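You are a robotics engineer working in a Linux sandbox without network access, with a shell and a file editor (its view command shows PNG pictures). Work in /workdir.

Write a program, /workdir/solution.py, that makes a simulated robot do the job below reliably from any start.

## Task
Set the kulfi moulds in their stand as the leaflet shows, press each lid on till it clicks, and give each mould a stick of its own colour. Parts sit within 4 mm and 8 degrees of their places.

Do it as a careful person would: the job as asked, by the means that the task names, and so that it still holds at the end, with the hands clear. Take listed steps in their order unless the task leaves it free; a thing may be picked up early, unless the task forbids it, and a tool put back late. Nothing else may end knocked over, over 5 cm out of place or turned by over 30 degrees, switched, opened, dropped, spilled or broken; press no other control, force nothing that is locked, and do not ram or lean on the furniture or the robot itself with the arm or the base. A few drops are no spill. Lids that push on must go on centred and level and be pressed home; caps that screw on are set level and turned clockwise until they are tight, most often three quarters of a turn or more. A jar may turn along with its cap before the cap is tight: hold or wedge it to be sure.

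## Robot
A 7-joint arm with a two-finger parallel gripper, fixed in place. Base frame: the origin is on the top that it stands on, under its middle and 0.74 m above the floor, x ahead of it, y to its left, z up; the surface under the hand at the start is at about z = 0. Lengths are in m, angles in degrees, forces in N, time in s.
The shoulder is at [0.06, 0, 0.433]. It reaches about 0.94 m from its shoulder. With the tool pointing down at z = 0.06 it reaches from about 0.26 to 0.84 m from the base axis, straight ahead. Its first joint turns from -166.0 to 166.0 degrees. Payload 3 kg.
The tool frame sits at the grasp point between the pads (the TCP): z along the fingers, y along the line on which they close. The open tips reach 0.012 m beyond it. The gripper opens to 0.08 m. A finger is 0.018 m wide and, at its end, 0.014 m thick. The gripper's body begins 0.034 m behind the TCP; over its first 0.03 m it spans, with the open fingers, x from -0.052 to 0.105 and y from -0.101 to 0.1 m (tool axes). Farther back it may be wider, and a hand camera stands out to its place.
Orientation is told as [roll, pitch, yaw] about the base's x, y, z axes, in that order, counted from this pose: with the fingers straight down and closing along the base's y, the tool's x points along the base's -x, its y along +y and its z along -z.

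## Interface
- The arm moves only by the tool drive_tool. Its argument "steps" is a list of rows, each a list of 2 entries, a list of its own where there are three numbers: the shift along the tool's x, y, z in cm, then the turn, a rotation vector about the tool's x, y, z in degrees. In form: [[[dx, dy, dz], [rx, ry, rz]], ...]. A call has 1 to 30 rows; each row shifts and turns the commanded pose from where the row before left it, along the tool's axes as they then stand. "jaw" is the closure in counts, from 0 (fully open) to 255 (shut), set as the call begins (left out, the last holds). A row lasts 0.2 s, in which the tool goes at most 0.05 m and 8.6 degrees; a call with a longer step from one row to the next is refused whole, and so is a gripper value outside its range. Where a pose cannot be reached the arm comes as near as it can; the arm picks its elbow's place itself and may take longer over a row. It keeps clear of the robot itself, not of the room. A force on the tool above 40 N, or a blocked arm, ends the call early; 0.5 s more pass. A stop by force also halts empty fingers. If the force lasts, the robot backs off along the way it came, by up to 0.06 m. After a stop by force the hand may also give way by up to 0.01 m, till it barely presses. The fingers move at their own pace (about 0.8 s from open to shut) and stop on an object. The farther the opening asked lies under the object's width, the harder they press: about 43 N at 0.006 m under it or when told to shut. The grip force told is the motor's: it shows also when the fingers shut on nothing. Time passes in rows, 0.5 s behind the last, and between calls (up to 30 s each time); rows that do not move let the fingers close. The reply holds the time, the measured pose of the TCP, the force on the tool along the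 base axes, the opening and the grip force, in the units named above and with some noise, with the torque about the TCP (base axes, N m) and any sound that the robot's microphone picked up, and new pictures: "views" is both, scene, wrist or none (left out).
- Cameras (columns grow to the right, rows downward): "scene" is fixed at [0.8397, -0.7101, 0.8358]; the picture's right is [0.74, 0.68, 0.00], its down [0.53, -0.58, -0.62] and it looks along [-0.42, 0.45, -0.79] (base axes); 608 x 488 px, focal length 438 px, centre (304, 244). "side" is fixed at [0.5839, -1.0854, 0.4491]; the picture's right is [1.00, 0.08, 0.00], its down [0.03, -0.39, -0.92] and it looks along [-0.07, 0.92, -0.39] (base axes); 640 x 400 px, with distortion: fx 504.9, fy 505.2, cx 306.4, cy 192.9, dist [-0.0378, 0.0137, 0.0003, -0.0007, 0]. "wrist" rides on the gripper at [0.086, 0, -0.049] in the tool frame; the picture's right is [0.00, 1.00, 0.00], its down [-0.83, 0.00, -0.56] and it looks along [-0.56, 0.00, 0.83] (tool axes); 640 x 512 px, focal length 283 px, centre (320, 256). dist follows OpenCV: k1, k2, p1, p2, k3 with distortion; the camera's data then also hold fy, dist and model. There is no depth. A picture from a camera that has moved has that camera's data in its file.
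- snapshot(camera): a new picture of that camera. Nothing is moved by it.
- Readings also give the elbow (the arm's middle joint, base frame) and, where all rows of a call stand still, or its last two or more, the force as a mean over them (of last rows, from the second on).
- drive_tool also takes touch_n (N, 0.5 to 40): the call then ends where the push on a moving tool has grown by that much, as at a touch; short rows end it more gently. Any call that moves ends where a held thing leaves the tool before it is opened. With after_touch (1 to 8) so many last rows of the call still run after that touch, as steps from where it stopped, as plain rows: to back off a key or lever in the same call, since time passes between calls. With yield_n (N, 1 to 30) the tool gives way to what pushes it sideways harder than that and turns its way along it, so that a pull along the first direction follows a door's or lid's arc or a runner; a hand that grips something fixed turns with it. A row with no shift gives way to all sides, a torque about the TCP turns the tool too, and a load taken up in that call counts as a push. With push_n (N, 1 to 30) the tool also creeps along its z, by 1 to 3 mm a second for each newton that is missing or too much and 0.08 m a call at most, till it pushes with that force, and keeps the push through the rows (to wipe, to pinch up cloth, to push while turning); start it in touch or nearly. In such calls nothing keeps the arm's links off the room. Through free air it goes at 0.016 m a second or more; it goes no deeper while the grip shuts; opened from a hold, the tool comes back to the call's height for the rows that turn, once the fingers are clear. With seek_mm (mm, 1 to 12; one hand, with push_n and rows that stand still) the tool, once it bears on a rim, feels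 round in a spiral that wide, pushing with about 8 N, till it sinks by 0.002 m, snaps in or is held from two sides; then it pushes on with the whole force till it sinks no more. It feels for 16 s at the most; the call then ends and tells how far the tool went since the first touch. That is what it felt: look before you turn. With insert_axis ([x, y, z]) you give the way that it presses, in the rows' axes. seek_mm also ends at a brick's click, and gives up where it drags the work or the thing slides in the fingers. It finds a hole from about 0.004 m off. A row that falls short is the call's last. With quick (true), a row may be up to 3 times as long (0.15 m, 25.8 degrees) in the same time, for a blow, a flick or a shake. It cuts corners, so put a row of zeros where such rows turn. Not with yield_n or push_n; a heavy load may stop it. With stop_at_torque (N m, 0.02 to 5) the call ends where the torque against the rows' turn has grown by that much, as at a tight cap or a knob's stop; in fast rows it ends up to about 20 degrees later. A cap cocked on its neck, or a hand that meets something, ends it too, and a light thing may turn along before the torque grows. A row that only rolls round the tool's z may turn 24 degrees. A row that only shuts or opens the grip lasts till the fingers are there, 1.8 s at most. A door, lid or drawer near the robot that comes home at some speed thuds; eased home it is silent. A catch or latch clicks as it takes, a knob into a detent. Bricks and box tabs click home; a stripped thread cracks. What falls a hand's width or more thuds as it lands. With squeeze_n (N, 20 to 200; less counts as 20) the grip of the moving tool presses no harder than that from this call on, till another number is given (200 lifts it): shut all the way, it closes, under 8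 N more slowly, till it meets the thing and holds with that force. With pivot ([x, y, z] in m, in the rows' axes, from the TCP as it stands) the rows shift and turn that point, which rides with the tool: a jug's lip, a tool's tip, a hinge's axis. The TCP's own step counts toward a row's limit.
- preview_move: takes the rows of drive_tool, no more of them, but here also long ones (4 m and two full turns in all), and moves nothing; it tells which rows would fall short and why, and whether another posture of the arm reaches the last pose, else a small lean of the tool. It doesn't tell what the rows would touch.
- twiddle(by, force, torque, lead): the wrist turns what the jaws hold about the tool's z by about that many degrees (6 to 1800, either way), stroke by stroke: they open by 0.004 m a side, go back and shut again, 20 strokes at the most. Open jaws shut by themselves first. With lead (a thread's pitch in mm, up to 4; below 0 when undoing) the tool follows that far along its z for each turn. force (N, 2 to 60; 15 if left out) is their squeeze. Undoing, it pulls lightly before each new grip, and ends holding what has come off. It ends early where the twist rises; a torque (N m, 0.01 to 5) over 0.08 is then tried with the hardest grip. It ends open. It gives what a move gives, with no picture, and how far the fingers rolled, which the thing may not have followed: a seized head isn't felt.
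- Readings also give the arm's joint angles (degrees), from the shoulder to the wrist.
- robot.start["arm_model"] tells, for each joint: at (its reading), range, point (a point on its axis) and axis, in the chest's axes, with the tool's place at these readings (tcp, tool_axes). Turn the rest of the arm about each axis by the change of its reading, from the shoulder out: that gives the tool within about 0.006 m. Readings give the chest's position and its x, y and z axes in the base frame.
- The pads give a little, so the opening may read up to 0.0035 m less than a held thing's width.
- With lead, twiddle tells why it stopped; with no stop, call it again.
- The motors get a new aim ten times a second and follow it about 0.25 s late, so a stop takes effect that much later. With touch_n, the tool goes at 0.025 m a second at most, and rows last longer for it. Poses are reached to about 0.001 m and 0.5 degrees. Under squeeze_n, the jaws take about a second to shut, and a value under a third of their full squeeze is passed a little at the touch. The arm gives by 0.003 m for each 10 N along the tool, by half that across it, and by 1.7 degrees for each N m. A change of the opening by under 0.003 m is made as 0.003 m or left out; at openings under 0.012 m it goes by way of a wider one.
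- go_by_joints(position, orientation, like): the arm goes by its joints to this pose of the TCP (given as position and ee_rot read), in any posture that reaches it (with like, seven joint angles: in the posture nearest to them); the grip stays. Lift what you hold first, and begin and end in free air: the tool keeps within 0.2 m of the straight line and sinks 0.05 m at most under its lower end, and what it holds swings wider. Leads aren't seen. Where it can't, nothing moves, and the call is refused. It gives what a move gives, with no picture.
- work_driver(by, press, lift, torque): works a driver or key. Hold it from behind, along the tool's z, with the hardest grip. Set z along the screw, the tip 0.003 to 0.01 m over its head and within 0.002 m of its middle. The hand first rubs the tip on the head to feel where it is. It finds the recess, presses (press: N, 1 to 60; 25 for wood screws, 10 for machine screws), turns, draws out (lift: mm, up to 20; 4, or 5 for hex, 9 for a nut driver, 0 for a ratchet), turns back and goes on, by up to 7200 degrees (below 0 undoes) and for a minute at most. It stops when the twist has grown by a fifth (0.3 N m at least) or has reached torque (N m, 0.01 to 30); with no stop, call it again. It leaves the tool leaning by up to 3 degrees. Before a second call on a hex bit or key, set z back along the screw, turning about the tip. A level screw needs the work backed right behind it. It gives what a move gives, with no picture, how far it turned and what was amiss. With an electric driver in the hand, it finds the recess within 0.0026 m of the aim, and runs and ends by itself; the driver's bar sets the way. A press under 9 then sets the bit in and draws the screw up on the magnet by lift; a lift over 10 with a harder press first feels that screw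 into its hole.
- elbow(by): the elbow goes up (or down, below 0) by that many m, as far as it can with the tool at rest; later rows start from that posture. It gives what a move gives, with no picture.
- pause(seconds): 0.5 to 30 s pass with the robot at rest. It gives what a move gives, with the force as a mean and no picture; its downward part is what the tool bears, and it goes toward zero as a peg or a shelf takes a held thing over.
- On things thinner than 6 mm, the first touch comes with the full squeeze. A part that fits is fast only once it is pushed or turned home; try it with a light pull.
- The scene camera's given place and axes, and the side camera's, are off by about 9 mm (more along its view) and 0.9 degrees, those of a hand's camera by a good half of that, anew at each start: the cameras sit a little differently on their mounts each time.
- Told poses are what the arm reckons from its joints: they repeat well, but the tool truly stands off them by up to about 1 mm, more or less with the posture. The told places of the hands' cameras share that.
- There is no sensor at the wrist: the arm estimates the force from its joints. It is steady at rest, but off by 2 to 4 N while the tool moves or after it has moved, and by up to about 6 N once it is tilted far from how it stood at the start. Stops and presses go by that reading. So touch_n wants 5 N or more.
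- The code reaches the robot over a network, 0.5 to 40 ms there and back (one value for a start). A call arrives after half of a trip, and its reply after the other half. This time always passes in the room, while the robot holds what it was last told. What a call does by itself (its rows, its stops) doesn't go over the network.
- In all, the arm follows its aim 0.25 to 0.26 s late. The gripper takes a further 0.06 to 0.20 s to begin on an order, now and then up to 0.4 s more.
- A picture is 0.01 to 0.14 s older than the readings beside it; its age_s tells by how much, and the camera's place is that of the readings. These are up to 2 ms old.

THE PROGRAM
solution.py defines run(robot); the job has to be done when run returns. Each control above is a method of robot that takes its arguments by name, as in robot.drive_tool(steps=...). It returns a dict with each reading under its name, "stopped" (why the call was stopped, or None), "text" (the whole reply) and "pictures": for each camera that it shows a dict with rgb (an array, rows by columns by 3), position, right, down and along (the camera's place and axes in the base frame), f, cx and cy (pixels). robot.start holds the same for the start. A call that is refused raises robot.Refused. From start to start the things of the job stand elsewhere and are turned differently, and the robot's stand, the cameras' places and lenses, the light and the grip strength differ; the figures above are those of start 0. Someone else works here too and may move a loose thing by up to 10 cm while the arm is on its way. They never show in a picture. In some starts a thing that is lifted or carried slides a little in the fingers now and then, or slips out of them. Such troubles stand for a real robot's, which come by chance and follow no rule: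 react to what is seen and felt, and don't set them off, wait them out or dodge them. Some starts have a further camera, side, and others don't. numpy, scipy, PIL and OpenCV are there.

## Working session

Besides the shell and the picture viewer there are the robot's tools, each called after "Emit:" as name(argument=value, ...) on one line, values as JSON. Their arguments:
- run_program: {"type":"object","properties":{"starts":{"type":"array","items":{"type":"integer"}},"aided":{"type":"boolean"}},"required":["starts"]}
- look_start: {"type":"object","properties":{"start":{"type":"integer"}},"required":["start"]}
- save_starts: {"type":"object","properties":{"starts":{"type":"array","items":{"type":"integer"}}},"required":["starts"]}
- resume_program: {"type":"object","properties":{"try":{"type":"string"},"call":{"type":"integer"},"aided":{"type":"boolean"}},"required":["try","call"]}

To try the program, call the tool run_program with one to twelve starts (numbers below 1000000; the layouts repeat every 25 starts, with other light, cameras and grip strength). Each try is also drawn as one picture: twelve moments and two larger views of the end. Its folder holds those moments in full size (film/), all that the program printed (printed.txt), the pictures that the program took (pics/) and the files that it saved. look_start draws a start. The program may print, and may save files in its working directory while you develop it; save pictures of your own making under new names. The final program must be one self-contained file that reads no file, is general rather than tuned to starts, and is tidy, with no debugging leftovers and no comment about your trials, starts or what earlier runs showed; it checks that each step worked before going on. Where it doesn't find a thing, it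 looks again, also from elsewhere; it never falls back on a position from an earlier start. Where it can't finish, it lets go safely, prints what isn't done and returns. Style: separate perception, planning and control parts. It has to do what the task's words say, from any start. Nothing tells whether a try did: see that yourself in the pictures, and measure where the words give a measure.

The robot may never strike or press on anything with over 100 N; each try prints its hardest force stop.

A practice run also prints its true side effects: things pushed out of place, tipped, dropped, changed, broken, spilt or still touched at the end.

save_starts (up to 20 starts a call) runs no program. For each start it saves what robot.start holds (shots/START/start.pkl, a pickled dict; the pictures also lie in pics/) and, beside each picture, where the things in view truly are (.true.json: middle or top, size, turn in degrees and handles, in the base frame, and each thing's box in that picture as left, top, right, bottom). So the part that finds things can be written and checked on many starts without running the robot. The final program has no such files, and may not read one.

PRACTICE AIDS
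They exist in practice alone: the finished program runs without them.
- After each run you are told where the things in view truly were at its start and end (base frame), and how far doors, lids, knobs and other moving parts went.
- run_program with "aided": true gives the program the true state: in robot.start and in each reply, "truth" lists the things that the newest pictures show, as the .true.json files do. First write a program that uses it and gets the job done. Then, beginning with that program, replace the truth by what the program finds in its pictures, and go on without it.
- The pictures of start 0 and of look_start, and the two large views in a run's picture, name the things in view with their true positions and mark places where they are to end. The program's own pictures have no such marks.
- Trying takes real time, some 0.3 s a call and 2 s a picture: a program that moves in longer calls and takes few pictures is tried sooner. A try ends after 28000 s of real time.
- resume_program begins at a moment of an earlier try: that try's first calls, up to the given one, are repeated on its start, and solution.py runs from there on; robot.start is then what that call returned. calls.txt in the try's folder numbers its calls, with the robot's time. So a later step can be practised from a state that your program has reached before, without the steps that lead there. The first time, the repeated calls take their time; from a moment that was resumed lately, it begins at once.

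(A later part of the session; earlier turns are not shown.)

```bash
cd /workdir && cat src/p2_plan.py
```

```text
# ======================================================================================
# Planning: the arm's reach
# ======================================================================================

SHOULDER = np.array([0.06, 0.0, 0.433])
UPPER_ARM, FOREARM, CRANK, WRIST_SIDE, WRIST_LENGTH = 0.316, 0.384, 0.0825, 0.088, 0.207
JOINT_LOW = np.array([-155.0, -95.0, -155.0, 36.0, -85.0, -29.0, -202.0])
JOINT_HIGH = np.array([155.0, 96.0, 155.0, 172.0, 85.0, 170.0, 112.0])
ROLLS = np.radians(np.arange(JOINT_LOW[6], JOINT_HIGH[6], 2.0))
TRANSIT = 0.32


def slack(joints):
    return np.minimum(joints - JOINT_LOW, JOINT_HIGH - joints).min(-1)


def posture(pose, at_ease=False):
    """The joint angles with the elbow upright that reach a pose, or None; at ease they keep off the limits."""
    margin = 5.0 if at_ease else 0.0
    q7, branch = np.tile(ROLLS, 2), np.repeat([1.0, -1.0], len(ROLLS))
    along = pose.R[:, 2]
    side = np.outer(-np.cos(q7), pose.R[:, 0]) + np.outer(np.sin(q7), pose.R[:, 1])
    wrist = pose.p - WRIST_LENGTH * along - WRIST_SIDE * side - SHOULDER
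    first, second = np.hypot(UPPER_ARM, CRANK), np.hypot(FOREARM, CRANK)
    with np.errstate(invalid="ignore"):
        q4 = (np.arccos((dot(wrist, wrist) - first ** 2 - second ** 2) / (2 * first * second))
              + np.arctan(CRANK / UPPER_ARM) + np.arctan(CRANK / FOREARM))
        cos, sin = np.cos(q4)[:, None], np.sin(q4)[:, None]
        ahead = UPPER_ARM * cos + CRANK * sin + FOREARM
        aside = CRANK * cos - UPPER_ARM * sin - CRANK
        q6 = (np.arctan2(dot(side, wrist), wrist @ along)
              + branch * np.arccos(ahead[:, 0] / np.hypot(dot(side, wrist), wrist @ along)))
    forearm = np.outer(np.cos(q6), along) + np.sin(q6)[:, None] * side
    across = (wrist - ahead * forearm) / aside
    upper, crank = cos * forearm - sin * across, sin * forearm + cos * across
    elbow_axis, wrist_axis = np.cross(forearm, across), np.cross(side, along)
    q5 = np.arctan2(dot(np.cross(forearm, elbow_axis), wrist_axis), dot(elbow_axis, wrist_axis))
    sign = np.where(dot(upper[:, :2], crank[:, :2]) * upper[:, 2] < 0, -1.0, 1.0)
    q2 = sign * np.arccos(np.clip(upper[:, 2], -1, 1))
    q1 = np.arctan2(sign * upper[:, 1], sign * upper[:, 0])
    level = np.c_[np.cos(q2) * np.cos(q1), np.cos(q2) * np.sin(q1), -np.sin(q2)]
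    q3 = np.arctan2(dot(np.cross(upper, level), crank), dot(level, crank))
    joints = np.degrees(np.c_[q1, q2, q3, q4, q5, q6, q7])
    usable = (slack(joints) >= margin) & (np.abs(elbow_axis[:, 2]) < 0.1) & (np.cross(wrist, elbow_axis)[:, 2] > 0)
    if not usable.any():
        return None
    cost = np.abs(elbow_axis[:, 2]) + np.abs(q5) / 20 + np.abs(q3) / 20
    return joints[np.where(usable, cost, np.inf).argmin()]


def wound_heading(pose, joints):
    """The tool's heading, counted on past a half turn as the wrist is wound."""
    wound = joints[0] + joints[2] - joints[6]
    return wound + wrap(azimuth(pose.R[:, 1]) - 90 - wound)


def way_up(pose, height):
    """Poses from this one up toward a height, swerving outward or inward only as far as the arm needs."""
    way, outward = [pose], turn("z", azimuth(pose.p - SHOULDER))[:, 0]
    while way[-1].p[2] < height - 0.005:
        above = way[-1].raised(min(0.03, height - way[-1].p[2]))
        steps = (above.shifted(out * outward) for out in (0.0, 0.01, -0.01, 0.02, -0.02, 0.035, -0.035, 0.055))
        way.append(next((step for step in steps if posture(step, True) is not None), None))
        if way[-1] is None:
            return way[:-1]
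    return way


# ======================================================================================
# Planning: keeping clear
# ======================================================================================

TRAY_DOUBT = 0.002


@dataclass
class Solid:
    """A block about a frame's origin, or a cylinder along its z."""
    frame: Pose
    half: np.ndarray
    cylinder: bool = False

    @property
    def summit(self):
        return self.frame.p[2] + np.abs(self.frame.R[2]) @ self.half

    def distance(self, points):
        local = np.abs(self.frame.inward(points))
        if self.cylinder:
            excess = np.stack([np.hypot(local[..., 0], local[..., 1]), local[..., 2]], -1) - self.half[1:]
        else:
            excess = local - self.half
        return np.linalg.norm(np.maximum(excess, 0), axis=-1) + np.minimum(excess.max(-1), 0)


def block(frame, low, high):
    return Solid(Pose(frame.outward(np.add(low, high) / 2), frame.R), np.subtract(high, low) / 2)


def post(frame, radius, low, high):
    return replace(block(frame, (-radius, -radius, low), (radius, radius, high)), cylinder=True)


def obstacles(bench, without=()):
    solids = [block(ORIGIN, (-2, -2, -0.1), (2, 2, 0.0)),
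              block(ORIGIN, PLATE_LOW, PLATE_HIGH),
              post(on_bench(SHOULDER, 0.0), 0.075, 0.0, 0.5),
              block(bench.stand, (*-STAND_HALF, 0.0), (*STAND_HALF, STAND_TOP))]
    if bench.leaflet is not None:
        half = SHEET_WIDTH / 2 + 0.01
        solids.append(block(sheet_frame(bench.leaflet), (-half, 0, -0.03), (half, SHEET_HEIGHT + 0.01, 0.012)))
    (left, front), (right, back), wall = TRAY_LOW - TRAY_DOUBT, TRAY_HIGH + TRAY_DOUBT, TRAY_WALL + 2 * TRAY_DOUBT
    for tray in bench.trays:
        solids += [block(tray, (left, front, 0.0), (right, back, TRAY_FLOOR)),
                   block(tray, (left, front, 0.0), (right, front + wall, TRAY_RIM)),
                   block(tray, (left, back - wall, 0.0), (right, back, TRAY_RIM)),
                   block(tray, (left, front, 0.0), (left + wall, back, TRAY_RIM)),
                   block(tray, (right - wall, front, 0.0), (right, back, TRAY_RIM)),
                   block(tray, (-0.101, STICK_ROW - 0.013, 0.0), (0.101, STICK_ROW + 0.013, TRAY_BAR))]
        solids += [post(on_bench(slot, 0.0), 0.02, 0.0, TRAY_RIM) for slot in tray.outward(tray_slots("mould"))]
    for part in bench.parts():
        if part not in without:
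            solids.append(post(part.frame, RADIUS[part.kind], -HEIGHT[part.kind], 0.0))
            if part.kind == "lid":
                solids.append(post(part.frame, BOSS_RADIUS, 0.0, BOSS_HEIGHT))
    return solids


def clearance(solids, poses, points, enough=0.012):
    """The least gap between the solids and the tool's points at these poses, up to enough."""
    middle = (points.min(0) + points.max(0)) / 2
    size = np.linalg.norm(points - middle, axis=1).max()
    gap = enough
    for pose in poses:
        placed, centre = pose.outward(points), pose.outward(middle)
        lowest = placed[:, 2].min()
        for solid in solids:
            summit = solid.summit
            if summit + gap > lowest and solid.distance(centre) < size + gap:
                gap = min(gap, solid.distance(placed[placed[:, 2] < summit + gap]).min())
    return gap


def between(start, end, spacing=0.02, turning=10.0):
    """Poses on the straight way from one pose to the next, the last included."""
    swing = Rotation.from_matrix(end.R @ start.R.T).as_rotvec()
    count = int(max(1, np.ceil(np.linalg.norm(end.p - start.p) / spacing),
                    np.ceil(np.degrees(np.linalg.norm(swing)) / turning)))
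    return [Pose(start.p + share * (end.p - start.p), Rotation.from_rotvec(share * swing).as_matrix() @ start.R)
            for share in np.arange(1, count + 1) / count]


# ======================================================================================
# Planning: grasps and ways
# ======================================================================================

OPENING = {"mould": 0.056, "lid": 0.056, "stick": 0.024}
LIFT = {"mould": 0.025, "lid": 0.025, "stick": 0.046}
CRUISE = {"mould": 0.205, "lid": 0.160, "stick": 0.250}
MOST_SHORTFALL = {"mould": 0.004, "lid": 0.0065, "stick": 0.009}
MOST_LEAN = {"mould": 60, "lid": 44, "stick": 68}
MOST_TOOL_TILT, FINGER_GAP = 56, 0.0009


@dataclass
class Grasp:
    """A way to take a part whose top is here: down from entry by hover to grip, and back the same way.

    Where something is under the fingers, grip falls short of the full grip.
    """
    top: np.ndarray
    lean: float
    entry: Pose
    hover: Pose
    grip: Pose
    full: Pose
    merit: float = 0.0

    @property
    def outward(self):
        return unit(self.hover.p - self.grip.p)

    def at(self, top):
        poses = (pose.shifted(top - self.top) for pose in (self.entry, self.hover, self.grip, self.full))
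        return Grasp(top, self.lean, *poses)


def full_grip(kind, spin, lean):
    """The tool's pose in the frame of the part that it holds."""
    axes = tool_axes(spin, lean)
    if kind != "lid":
        return Pose(-(0.005 if kind == "mould" else 0.015) * UP - axes @ [0.0, 0.0, 0.0035], axes)
    # A lid is low: the pads' foremost corner goes across its middle, almost to its far face.
    side = np.sign(axes[2, 2])
    corner = np.array([FINGER_HALF_WIDTH * np.sign(side * axes[2, 0]), 0.0, FINGER_TIP])
    middle = corner * [0.85 * min(1.0, 3 * abs(axes[2, 0])), 0.0, 1 - axes[2, 0] ** 2 / 2]
    level = -LID_HEIGHT / 2 + side * (LID_HEIGHT / 2 - 0.0015)
    return Pose(at_height(-axes @ middle, level - (axes @ corner)[2]), axes)


def room_to_grip(part, solids, grip, hover):
    """The least gap round the open hand; the fingers, whose places are better known, are allowed nearer."""
    tall = [solid for solid in solids if solid.summit > TRAY_RIM + 1e-4]
    return min(clearance(solids, [grip, hover], HAND_BODY),
               clearance(tall, between(hover, grip, 0.015), finger_points(OPENING[part.kind])) + 0.004)


def plan_slide(part, solids, full):
    """The least shift of a lid along the ground that gives the fingers room for the full grip, or None."""
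    shifts = ring_points(np.arange(0.006, 0.03, 0.004), 0.0, 12)
    low = np.concatenate([full.outward(finger_points(OPENING["lid"])), part.points]) + shifts[:, None]
    near = [solid for solid in solids if solid.summit > low[..., 2].min() + 0.0005 and solid.distance(part.top) < 0.08]
    gaps = np.min([solid.distance(low).min(1) for solid in near] + [np.ones(len(shifts))], 0)
    for shift in shifts[gaps > FINGER_GAP]:
        pose = full.shifted(shift)
        if posture(pose) is not None and clearance(solids, [pose, pose.raised(LIFT["lid"])], HAND_BODY) > 0.003:
            return shift
    return None


def only_pinched(part, grip, full):
    return part.kind == "lid" and part.tilt < UPRIGHT and grip.p[2] > full.p[2] + 0.0022


def rate_grasp(part, solids, full, lean):
    """The best way to this grip, or None."""
    kind, fingers = part.kind, finger_points(OPENING[part.kind])
    if posture(full) is None:
        return None
    upward = unit(UP - full.R[2, 1] * full.R[:, 1])
    grips = (full.shifted(short * upward) for short in np.arange(0.0, MOST_SHORTFALL[kind], 0.0005))
    grip = next((pose for pose in grips if clearance(solids, [pose], fingers, 0.001) > FINGER_GAP), None)
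    if grip is None:
        return None
    held, outward = grip.inward(part.points), part.axes[:, 2] if kind != "lid" and part.tilt < 70 else upward
    hovers = [grip.shifted((LIFT[kind] + more) * outward) for more in np.arange(0.0, 0.06, 0.01)]
    hover = next((pose for pose in hovers if clearance(solids, [pose], held) > 0.007), hovers[-1])
    gap = room_to_grip(part, solids, grip, hover)
    if gap < 0.002 or posture(hover) is None:
        return None
    sight_line = np.linspace(CAMERA_PLACE, hover.inward(part.top), 20)
    blind = clearance([block(ORIGIN, PLATE_LOW, PLATE_HIGH)], [hover], sight_line) < 0.003
    penalty = 0.004 * blind + 0.2 * np.linalg.norm(grip.p - full.p) + 0.01 * abs(full.R[2, 1])
    if only_pinched(part, grip, full):
        slide = plan_slide(part, solids, full)
        penalty += 0.003 if slide is None else 0.05 * np.linalg.norm(slide)
    everything, bearing = np.concatenate([HAND_BODY, fingers, held]), azimuth(part.top - SHOULDER)
    for out, swerve in ((0, 0), (0.04, 0), (0.08, 0), (0.08, 40), (0.08, -40), (0.13, 0), (0.13, 40), (0.13, -40),
                        (-0.04, 0)):
        entry = Pose(at_height(hover.p, CRUISE[kind]) + turn("z", bearing + swerve)[:, 0] * out, grip.R)
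        way = between(hover, entry)
        if posture(entry, True) is not None and all(posture(pose) is not None for pose in way[-3::-2]):
            way_gap = clearance(solids, way, everything)
            if way_gap > min(gap, 0.007) - 0.001:
                return Grasp(part.top, lean, entry, hover, grip, full, min(gap, way_gap) - 0.01 * abs(out) - penalty)
    return None


def plan_grasps(bench, part, most_lean):
    """Grasps of a loose part, the best first: roomy, along its axis and with the wrist far from its stops.

    Those like one that was tried again in vain are left out.
    """
    solids, tried, found = obstacles(bench, [part]), bench.grips_tried(part)[1:], []
    bearing = azimuth(part.top - SHOULDER)
    spins = np.arange(0, 360, 10) + (azimuth(part.axes[:, 2]) if part.tilt > UPRIGHT else bearing)
    for slant in range(0, most_lean + 1, 4):
        for lean, spin in ((lean, spin) for lean in {slant, -slant} for spin in spins):
            full = part.frame.then(full_grip(part.kind, spin, lean))
            if tilt_of(-full.R[:, 2]) < MOST_TOOL_TILT and all(angle_between(full, old) > 15 for old in tried):
                grasp = rate_grasp(part, solids, full, lean)
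                if grasp:
                    grasp.merit -= 0.0003 * slant + 0.00001 * abs(wrap(azimuth(full.R[:, 1]) - bearing - 110))
                    found.append(grasp)
        found.sort(key=lambda grasp: grasp.merit)
        while found and (found[-1].merit > 0.009 - 0.0003 * slant or slant + 4 > most_lean):
            yield found.pop()


def carry_way(start, start_heading, end, end_heading):
    """A straight way that turns about the vertical from one heading to the other, however far that is."""
    count = int(np.ceil(max(1e-3, abs(end_heading - start_heading)) / 60))
    swing = end_heading - start_heading
    rest = Rotation.from_matrix(turn("z", -swing) @ end.R @ start.R.T).as_rotvec()
    return [Pose(start.p + share * (end.p - start.p),
                 turn("z", share * swing) @ Rotation.from_rotvec(share * rest).as_matrix() @ start.R)
            for share in np.arange(1, count + 1) / count]


def laden_hand(hold):
    return np.concatenate([HAND_BODY, finger_points(OPENING[hold.part.kind]), hold.carried(ORIGIN).points])


def can_carry(solids, hold, start, start_heading, end, end_heading):
    stops = [start] + carry_way(start, start_heading, end, end_heading)
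    way = [pose for a, b in zip(stops, stops[1:]) for pose in between(a, b, 0.05, 20.0)]
    return all(posture(pose) is not None for pose in way[::-1]) and clearance(solids, way, laden_hand(hold)) > 0.005


def lookout(hold, top, heading):
    """The pose over a place from which the camera sees it past the held part."""
    seat = hold.tool_pose(top, heading)
    ahead = turn("z", heading)[:, 0] * 0.0015 * max(0.0, -hold.lean)
    return Pose(at_height(seat.p + ahead, CRUISE[hold.part.kind]), seat.R)


def plan_placings(bench, hold, socket, start, start_heading):
    """Headings with which a held part can be carried from start and set in a place, the best first."""
    top, solids = seat_of(bench, socket, hold.part.kind), obstacles(bench, [hold.part, *socket.parts.values()])
    hand, rated = np.concatenate([HAND_BODY, finger_points(OPENING[hold.part.kind])]), []
    for heading in azimuth(top - SHOULDER) + np.arange(-140, 240, 10):
        seat, over = hold.tool_pose(top, heading), lookout(hold, top, heading)
        joints = posture(seat)
        if joints is not None and abs(wound_heading(seat, joints) - heading) < 90:
            gap = clearance(solids, [seat, seat.raised(0.02), over], hand)
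            if gap > 0.002:
                strain = 0.00004 * abs(joints[4]) + 0.0005 * max(0.0, 10.0 - slack(joints))
                rated.append((gap - 0.00002 * abs(heading - start_heading) - strain, heading))
    for _, heading in sorted(rated, reverse=True):
        if can_carry(solids, hold, start, start_heading, lookout(hold, top, heading), heading):
            yield heading


def resting_leans(hold):
    """Leans and heights of the tool to set a part down, the best first: a stick lying, the others upright."""
    kind, rated = hold.part.kind, []
    hand = np.concatenate([HAND_BODY, finger_points(OPENING[kind])])
    for lean in [hold.lean] + ([] if kind == "mould" else list(range(-75, 76, 5))):
        tool = Pose(np.zeros(3), tool_axes(0.0, lean))
        part = hold.carried(tool)
        touch = -part.points[:, 2].min()
        fall = max(0.0, 0.001 - touch - tool.outward(hand)[:, 2].min())
        miss = abs(part.tilt - 90 * (kind == "stick"))
        if abs(lean) <= 75 and fall < 0.03 and miss < 80:
            rated.append((miss + 1500 * fall, lean, touch + fall))
    return [entry[1:] for entry in sorted(rated)]


def plan_rests(bench, hold, start, start_heading):
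    """Headings and poses with which a held part can be set down on a free spot near the stand."""
    solids, own = obstacles(bench, [hold.part]), hold.carried(ORIGIN).points
    raised = [solid for solid in solids if solid.summit > TRAY_FLOOR + 1e-4]
    spots = bench.stand.outward([(x, y, 0.0) for x in np.arange(-0.3, 0.31, 0.05) for y in (-0.05, -0.13, -0.16)])
    spots[:, 2] = floor_heights(bench, spots)
    spots = sorted((spot for spot in spots if min(solid.distance(spot + 0.01 * UP) for solid in raised) > 0.035),
                   key=lambda spot: abs(apart(spot, SHOULDER) - 0.52) + apart(spot, bench.stand.p))
    for lean, height in resting_leans(hold):
        for spot, offset in ((spot, offset) for spot in spots[:8] for offset in range(-120, 220, 20)):
            heading = azimuth(spot - SHOULDER) + offset
            rest = Pose(spot + height * UP, tool_axes(heading, lean))
            rest = rest.shifted(at_height(-rest.R @ own.mean(0), 0.0))
            over = Pose(at_height(rest.p, CRUISE[hold.part.kind]), rest.R)
            if (posture(rest, True) is not None and clearance(raised, between(over, rest), laden_hand(hold)) > 0.006
                    and can_carry(solids, hold, start, start_heading, over, heading)):
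                yield heading, over, rest


def seat_of(bench, socket, kind):
    """Where the top of a part is when it is home in this place."""
    if kind == "mould":
        return bench.stand.outward(at_height(socket.local, STAND_FLOOR + MOULD_HEIGHT))
    if kind == "lid":
        return socket.parts["mould"].top + LID_ROOF * UP
    return socket.parts["lid"].top + (BOSS_HEIGHT + HANDLE_LENGTH) * UP


def is_home(bench, part, socket):
    return (socket.takes(part) and (part.kind != "lid" or socket.clicked) and part.tilt < 7
            and np.linalg.norm(part.top - seat_of(bench, socket, part.kind)) < 0.0035)


def next_sockets(bench):
    """The places whose turn it is, in the leaflet's order."""
    rounds = ([socket for socket in bench.sockets if socket.row == row and socket.due == kind]
              for kind in HEIGHT for row in (0, 1))
    return next((waiting for waiting in rounds if waiting), [])


def plan_moves(bench, part, sockets):
    """Grasps of a part, each with the place that it leads to; then, with None, those that only set it down anew."""
    solids, hand = obstacles(bench), np.concatenate([HAND_BODY, finger_points(FULL_OPENING)])
    for direct in (True, False) if part.kind != "stick" else (True,):
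        for grasp in islice(plan_grasps(bench, part, MOST_LEAN[part.kind] if direct else 160), 40):
            hold = Hold(part, grasp.grip.inward(part.top), grasp.lean)
            start = grasp.entry, wound_heading(grasp.entry, posture(grasp.entry))
            if clearance(solids, way_up(grasp.entry, TRANSIT), hand) > 0.004:
                for socket in sockets if direct else [None]:
                    plans = plan_placings(bench, hold, socket, *start) if direct else plan_rests(bench, hold, *start)
                    if next(plans, None) is not None:
                        yield grasp, socket
                        break


# ======================================================================================
# Planning: where to look from
# ======================================================================================

OVERVIEWS = [Pose(turn("z", bearing) @ [0.40, 0.0, 0.52], tool_axes(bearing, -18.0))
             for bearing in (0, 35, -35, 80, -80, 125, -125)]


def plan_views(bench, target, distance, wish, hold=None):
    """Headings and poses, the nearest to the wish first, from which the camera sees a target past the hand."""
    solids, outward = obstacles(bench), azimuth(target - SHOULDER)
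    points, leans, gaze = np.concatenate([HAND_BODY, finger_points(FULL_OPENING)]), (0, -15, 15, -30, 30), -20
    if hold is not None:
        points, leans, gaze = laden_hand(hold), [hold.lean], -10
    choices = [(outward + offset, lean) for offset in range(-110, 210, 10) for lean in leans]
    for heading, lean in sorted(choices, key=lambda choice: abs(wrap(choice[0] - wish)) + 3 * abs(choice[1])):
        axes = tool_axes(heading, lean)
        pose = Pose(target - axes @ (CAMERA_PLACE + turn("y", gaze) @ UP * distance), axes)
        if posture(pose, True) is not None and clearance(solids, [pose, pose.raised(0.05)], points, 0.03) > 0.025:
            yield heading, pose


def plan_sights(bench, target, distance):
    """Three poses from which the camera sees a target from different sides, with little in between."""
    solids = [solid for solid in obstacles(bench) if solid.distance(target) > 0.002]
    poses = [pose for _, pose in plan_views(bench, target, distance, azimuth(target - SHOULDER) + 40)]
    ways = np.reshape([unit(pose.outward(CAMERA_PLACE) - target) for pose in poses], (-1, 3))
    merits = np.array([clearance(solids, [ORIGIN], target + np.outer(np.linspace(0.02, distance, 30), way), 0.015)
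                       + 0.03 * min(way[2], 0.9) for way in ways])
    chosen = []
    for _ in range(min(3, len(poses))):
        overlap = np.max([ways @ ways[index] for index in chosen] + [np.full(len(ways), 0.83)], 0)
        chosen.append(int(np.argmax(merits - 0.2 * overlap)))
    return [poses[index] for index in chosen]
```

```bash
cd /workdir && sed -n 95,410p src/p1_see.py
```

```text
        """For each pixel the doubled angle of the edge there, as a vector that is near 1 for a clear edge."""
        if blur not in self.grains:
            smooth = cv2.GaussianBlur(np.sqrt(self.image + 8), (0, 0), blur)
            across, down = (cv2.Sobel(smooth, -1, *order) * blur / 8 for order in ((1, 0), (0, 1)))
            xx, xy, yy = dot(across, across), dot(across, down), dot(down, down)
            self.grains[blur] = np.dstack([xx - yy, 2 * xy]) / (xx + yy + 0.12 ** 2)[..., None]
        return self.grains[blur]

    def support(self, curves, blur=1.0, least=0.5):
        """How much of the curves' length the picture's edges bear out; at least that share has to be in sight."""
        ends = self.project(curves)
        middle, run = ends.mean(-2), ends[..., 1, :] - ends[..., 0, :]
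        length = np.minimum(np.linalg.norm(run, axis=-1), 200) + 1e-9
        grain, seen = self.sample(self.grain(blur), middle), self.sample(self.free, middle)
        along = grain[..., 0] * (run[..., 1] ** 2 - run[..., 0] ** 2) - 2 * grain[..., 1] * run[..., 0] * run[..., 1]
        along /= dot(run, run) + 1e-9
        return dot(along * seen, length) / np.maximum(dot(seen, length), least * length.sum(-1))

    def in_sight(self, curves):
        return float(self.sample(self.free, self.project(curves.mean(-2))).mean())

    def nearest_edges(self, curves, reach):
        """For each segment: the clearest edge within reach across it, its normal, and its weight."""
        ends = self.project(curves)
        middle, run = ends.mean(1), ends[:, 1] - ends[:, 0]
        length = np.linalg.norm(run, axis=1) + 1e-9
        normal = run[:, ::-1] * [1, -1] / length[:, None]
        offsets = np.arange(-reach - 0.5, reach + 0.51, 0.25)
        line = middle[:, None] + offsets[:, None] * normal[:, None]
        change = np.linalg.norm(self.sample(self.image, line + 0.75 * normal[:, None])
                                - self.sample(self.image, line - 0.75 * normal[:, None]), axis=-1)
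        peak = (change[:, 1:-1] >= change[:, :-2]) & (change[:, 1:-1] >= change[:, 2:])
        merit = peak * change[:, 1:-1] * np.exp(-(offsets[1:-1] / reach) ** 2)
        best = merit.argmax(1) + 1
        strength = change[np.arange(len(best)), best] * (merit.max(1) > 0)
        weight = ramp(strength, 4, 14) * edge_weight(length) * (self.sample(self.free, middle) > 0.99)
        return middle + offsets[best][:, None] * normal, normal, weight

    def snugness(self, curves):
        """The share of the curves in sight that lies right on sharp edges; mere shading doesn't count."""
        ends = self.project(curves)
        edge, _, weight = self.nearest_edges(curves, 1.5)
        whole = edge_weight(np.linalg.norm(ends[:, 1] - ends[:, 0], axis=1)) * self.sample(self.free, ends.mean(1))
        return weight @ ramp(np.linalg.norm(edge - ends.mean(1), axis=1), 1.6, 0.6) / (whole.sum() + 1.0)


def fit_edges(views, model, guess, spread, reaches=(4.0, 2.5, 1.5)):
    """The values, near the guess by about spread, for which model(values, view) lies on the pictures' edges."""
    guess, spread = np.array(guess, float), np.array(spread, float)
    change = np.zeros(len(guess))
    for reach in reaches:
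        edges = [view.nearest_edges(model(guess + change * spread, view), reach) for view in views]
        scale = max(0.5, reach / 3)

        def misfit(trial):
            gaps = [dot(view.project(model(guess + trial * spread, view)).mean(1) - edge, normal) / scale
                    for view, (edge, normal, _) in zip(views, edges)]
            gaps, weights = np.concatenate(gaps), np.concatenate([weight for _, _, weight in edges])
            return np.concatenate([weights * np.sign(gaps) * np.sqrt(np.log1p(gaps ** 2)), trial])

        change = least_squares(misfit, change, xtol=1e-3, max_nfev=20).x
    return guess + change * spread


def peaks(places, scores, spacing, least, count):
    """The indices of the best scores whose places keep this far apart."""
    scores, chosen = scores.copy(), []
    while len(chosen) < count and len(scores) and scores.max() > least:
        chosen.append(int(scores.argmax()))
        scores[np.linalg.norm(places - places[chosen[-1]], axis=1) < spacing] = least
    return chosen


# ======================================================================================
# Perception: the outlines of the things
# ======================================================================================

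def around(radius, height, angle):
    return np.stack(np.broadcast_arrays(radius * np.cos(angle), radius * np.sin(angle), height), -1)


def segments(points):
    return np.stack([points[..., :-1, :], points[..., 1:, :]], -2)


def arc(radius, height, middle=0.0, half=np.pi, count=24):
    return segments(around(radius, height, middle + half * np.linspace(-1, 1, count + 1)))


def rectangle(low, high, height=0.0, count=12):
    corners = [(*low, height), (high[0], low[1], height), (*high, height), (low[0], high[1], height)]
    return np.concatenate([segments(np.linspace(a, b, count + 1)) for a, b in zip(corners, np.roll(corners, -1, 0))])


def facing(eye, radius, taper=0.0):
    """Toward where a round wall faces an eye, and how far to each side of that it is seen."""
    cosine = (radius + taper * eye[..., 2:]) / (np.hypot(eye[..., :1], eye[..., 1:2]) + 1e-9)
    return np.arctan2(eye[..., 1:2], eye[..., :1]), np.arccos(np.clip(cosine, -1, 1))


def flanks(eye, radius, top, bottom, count, taper=0.0):
    """The two lines where a round wall turns out of sight; they shrink to nothing if it isn't seen."""
    bearing, half = facing(eye, radius, taper)
    heights = top + (bottom - top) * np.linspace(0, 1, count + 1) * (half > 0)
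    return [segments(around(radius + taper * heights, heights, bearing + side * half)) for side in (-1, 1)]


def end_rim(eye, radius, height, side, count, taper=0.0, share=1.0):
    """Where a top (side 1) or a bottom (side -1) stands against the background: the far edge if its face is seen."""
    bearing, half = facing(eye - height * UP, radius, taper)
    seen = side * (eye[..., 2:] - height) > 0
    return arc(radius, height, bearing + np.pi * seen, share * np.where(seen, np.pi - half, half), count)


MOUTH_RADIUS, BELLY_RADIUS, BELLY, HEEL = 0.0191, 0.0188, -0.030, -0.0736
BORE_RADIUS, SKIRT_RADIUS = 0.0053, 0.0210
CROWN_RADIUS, TIP_RADIUS, CHAMFER, END_WEIGHT = 0.0043, 0.0014, 0.0035, 3


def mould_outline(eye, whole):
    upper = (BELLY_RADIUS - MOULD_RADIUS) / BELLY
    lower = (MOULD_FOOT_RADIUS - BELLY_RADIUS) / (HEEL - BELLY)
    bearing, half = facing(eye, MOULD_RADIUS, upper)
    curves = [end_rim(eye, MOULD_RADIUS, 0.0, 1, 24, upper),
              arc(MOUTH_RADIUS, 0.0, bearing, 0.7 * half * (eye[..., 2:] > 0), 8),
              *flanks(eye, MOULD_RADIUS, 0.0, BELLY, 6, upper)]
    if whole:
        curves += [end_rim(eye, MOULD_FOOT_RADIUS, HEEL, -1, 10, lower),
                   *flanks(eye, BELLY_RADIUS - lower * BELLY, BELLY, HEEL, 9, lower)]
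    return curves


def bore_in_sight(eye):
    """The height of that end of a lid's bore which faces the eye, and how steeply the eye looks into it."""
    rise = eye[..., 2:] / np.linalg.norm(eye, axis=-1, keepdims=True)
    return np.where(rise > 0, BOSS_HEIGHT, -LID_ROOF), np.abs(rise) * ((rise > 0) | (rise < -0.55))


def lid_outline(eye, whole):
    bearing, half = facing(eye, LID_RADIUS)
    height, steepness = bore_in_sight(eye)
    curves = [end_rim(eye, LID_RADIUS, 0.0, 1, 20), end_rim(eye, LID_RADIUS, -LID_HEIGHT, -1, 16),
              arc(BORE_RADIUS, height, bearing, np.pi * (steepness > 0.15), 10),
              *flanks(eye, LID_RADIUS, 0.0, -LID_HEIGHT, 3)]
    if whole:
        above, below = eye[..., 2:] > 0, eye[..., 2:] < -LID_HEIGHT
        curves += [arc(LID_RADIUS, 0.0, bearing, half * above, 12),
                   arc(BOSS_RADIUS, BOSS_HEIGHT, bearing, np.pi * above, 12),
                   arc(BOSS_RADIUS, 0.0, bearing, half * above, 6),
                   arc(SKIRT_RADIUS, -LID_HEIGHT, bearing, np.pi * below, 18)]
    return curves


def stick_outline(eye, whole):
    steep = facing(eye, CROWN_RADIUS, (CROWN_RADIUS - HANDLE_RADIUS) / CHAMFER)[1] >= np.pi
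    ends = [end_rim(eye, np.where(steep, HANDLE_RADIUS, CROWN_RADIUS), -CHAMFER * steep * 1.0, 1, 5, share=0.6),
            end_rim(eye, HANDLE_RADIUS, -HANDLE_LENGTH, -1, 6, share=0.8)]
    curves = flanks(eye, HANDLE_RADIUS, -CHAMFER - 0.001, -HANDLE_LENGTH, 10)
    if whole:
        tip, taper = STICK_LENGTH * UP, (SHAFT_RADIUS - TIP_RADIUS) / CHAMFER
        point = flanks(eye + tip, TIP_RADIUS, 0.85 * CHAMFER, 0.15 * CHAMFER, 3, taper)
        ends += 2 * [curve - tip for curve in point + [end_rim(eye + tip, TIP_RADIUS, 0.0, -1, 2, share=0.7)]]
        curves += flanks(eye, SHAFT_RADIUS, -HANDLE_LENGTH - 0.012, CHAMFER - STICK_LENGTH, 10)
    return curves + END_WEIGHT * ends


def eye_of(view, part):
    """Where the camera is in the part's frame."""
    return np.einsum("...ji,...j->...i", part.axes, view.camera.p - part.top)


def on_part(part, points):
    return part.top[..., None, :] + points @ np.swapaxes(part.axes, -1, -2)


def outline(view, part, whole=False):
    """A part's edges as the view would show them; with whole also the faint ones and those a holder would hide."""
    shape = {"mould": mould_outline, "lid": lid_outline, "stick": stick_outline}[part.kind]
    curves = np.concatenate(shape(eye_of(view, part), whole), -3)
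    return on_part(part, curves.reshape(*curves.shape[:-3], -1, 3)).reshape(curves.shape)


def painted_points(view, part, whole=False):
    """Points of a part that show its colour."""
    eye = eye_of(view, part)
    bearing, half = facing(eye, MOULD_RADIUS, (BELLY_RADIUS - MOULD_RADIUS) / BELLY)
    if part.kind == "mould":
        fan, depth = np.tile([-0.6, 0.0, 0.6], 3), np.repeat([-0.004, -0.014, -0.024], 3) * (2.7 if whole else 1.0)
        points = np.concatenate([around(MOULD_RADIUS + 0.09 * depth, depth, bearing + half * fan),
                                 around(MOUTH_RADIUS, -0.003, bearing + np.pi + fan[:3])], -2)
    elif part.kind == "lid":
        points = around(0.018, -0.003, bearing + np.linspace(0, 2 * np.pi, 10, endpoint=False))
    else:
        points = around(0.0, np.linspace(-0.002, 0.006 - (STICK_LENGTH if whole else HANDLE_LENGTH), 7), bearing)
    return on_part(part, points)


def hulls(parts, floor=0.0):
    """Convex sets of points that stand for the parts, from a height upward."""
    return [np.maximum(part.points, [-np.inf, -np.inf, floor]) for part in parts]


# ======================================================================================
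# Perception: moulds, lids and sticks
# ======================================================================================

SURE, NEW, HELD = 0.42, 0.55, 0.40
SIGHT = 0.60
UPRIGHT = 3.5
STRAY = {"mould": 0.50, "lid": 0.66, "stick": 0.36}
DRAWS = {"mould": 8000, "lid": 40000, "stick": 8000}


def paint_share(view, part, whole=False):
    """How much of a part has its colour in the picture; a lid's bore has to be dark."""
    pixels = view.project(painted_points(view, part, whole))
    seen = view.sample(view.free, pixels)
    share = dot(view.sample(view.paint[part.colour], pixels), seen) / np.maximum(seen.sum(-1), 0.5 * seen.shape[-1])
    if part.kind == "lid":
        height, steepness = bore_in_sight(eye_of(view, part))
        bore = view.project(part.top + height * part.axes[..., 2])
        face = np.median(view.sample(view.image, pixels).sum(-1), axis=-1)
        dark = ramp(view.sample(view.image, bore).sum(-1) / (face + 1), 0.92, 0.75)
        share = share * np.maximum(dark, 0.7 - view.sample(view.free, bore) * (steepness[..., 0] > STEEP))
    return share


def likeness(view, part, blur=1.0, known=False, whole=False):
    """How well a part fits the picture, from 0 to 1; less need show of a known one."""
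    paint = 0.2 if known and part.kind == "mould" else 0.75
    return (np.maximum(view.support(outline(view, part, whole), blur, 0.35 if known else 0.8), 0)
            * ramp(paint_share(view, part, whole), paint / 4, paint))


def refine(views, part):
    """The part, slid along the bench till it lies on the pictures' edges."""
    def model(values, view):
        return outline(view, part.moved(at_height(values, 0.0)), part.tilt > 25)
    return part.moved(at_height(fit_edges(views, model, [0.0, 0.0], [0.01, 0.01]), 0.0))


def among(view, bench, part):
    """The view less what the other parts, the stand's top and the robot's plate hide of this one."""
    ends = np.array([view.camera.p, part.top, part.middle])
    if (ends.min(0) < np.add(PLATE_HIGH, 0.02)).all() and (ends.max(0) > np.subtract(PLATE_LOW, 0.02)).all():
        view = view.less([PLATE])
    if part.top[2] < STAND_TOP - 0.005:
        view = view.less([bench.stand.outward(rectangle(-STAND_HALF, STAND_HALF, STAND_TOP)[:, 0])])
    others = hulls(other for other in bench.loose if other is not part)
    others += hulls((other for other in bench.placed() if other is not part), STAND_TOP)
    return view.behind([points for points in others if points[:, 2].max() > part.top[2] - 0.001
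                        or apart(points.mean(0), part.top) > 0.01], part.top)


def uncluttered(view, bench, parts):
    """The view less the leaflet and these parts."""
    sheet = sheet_frame(bench.leaflet).outward(rectangle((-SHEET_WIDTH / 2, 0.02), (SHEET_WIDTH / 2, SHEET_HEIGHT)))
    return view.less([sheet[:, 0]] + hulls(part for part in parts if part in bench.loose)
                     + hulls((part for part in parts if part not in bench.loose), STAND_TOP))


def locate(views, bench, part, least=SURE):
    """The top of a part that the newest view shows about where it was thought to be, or None."""
    views, whole = [among(view, bench, part) for view in views], part.tilt > 25
    shifts = np.mgrid[-6:7, -6:7, 0:1].reshape(3, -1).T * 0.001
    scores = likeness(views[-1], part.moved(shifts), 2.0, True, whole) - 5 * np.linalg.norm(shifts, axis=1)
    found = refine(views, part.moved(shifts[scores.argmax()]))
    return found.top if likeness(views[-1], found, 1.5, True, whole) > least else None


def floor_heights(bench, places):
    """How high the ground is at these places: on a tray or the stand's floor, or beside them."""
    on_tray = (np.abs(bench.stand.inward(places)[:, :2]) < STAND_HALF).all(1) | (not bench.trays)
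    for tray in bench.trays:
        spots = tray.inward(places)[:, :2]
        on_tray |= ((spots > TRAY_LOW) & (spots < TRAY_HIGH)).all(1)
    return TRAY_FLOOR * on_tray


def find_parts(view, bench):
    """The upright parts in a view besides the known ones. What one part explains is not counted for another."""
    rest, rated, found = uncluttered(view, bench, bench.parts()), [], []
    for kind in HEIGHT:
        places = np.concatenate([
            grid[np.abs(floor_heights(bench, grid) + HEIGHT[kind] - grid[:, 2]) < 0.001]
            for grid in (rest.places(HEIGHT[kind] + floor, 2, SIGHT) for floor in (0.0, TRAY_FLOOR))])
        for colour in ("white",) if kind == "lid" else COLOURS:
            tops = places[paint_share(rest, Part(kind, colour, places)) > 0.4]
            scores = likeness(view, Part(kind, colour, tops), 1.5) if len(tops) else tops[:, 0]
            for index in peaks(tops, scores, RADIUS[kind], 0.35, 10):
                part = refine([view], Part(kind, colour, tops[index], doubtful=bool(bench.trays)))
                rated.append((likeness(view, part), part))
    for score, part in sorted(rated, key=lambda entry: -entry[0]):
        if score > NEW and rest.sample(rest.free, rest.project(painted_points(view, part))).mean() > 0.5:
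            found.append(part)
            rest = rest.less(hulls([part]))
    return found


def share_in_sight(view, bench, part):
    return among(view, bench, part).in_sight(outline(view, part))


def plain_to_see(view, bench, part):
    return share_in_sight(view, bench, part) > 0.85 and np.linalg.norm(part.top - view.camera.p) < SIGHT


def take_stock(bench, view):
    """Bring the list of loose parts in line with a view."""
    for part in [part for part in bench.loose if plain_to_see(view, bench, part)]:
        top = locate([view], bench, part)
        if top is None:
            bench.loose.remove(part)
        else:
            part.top = top
    for part in find_parts(view, bench):
```

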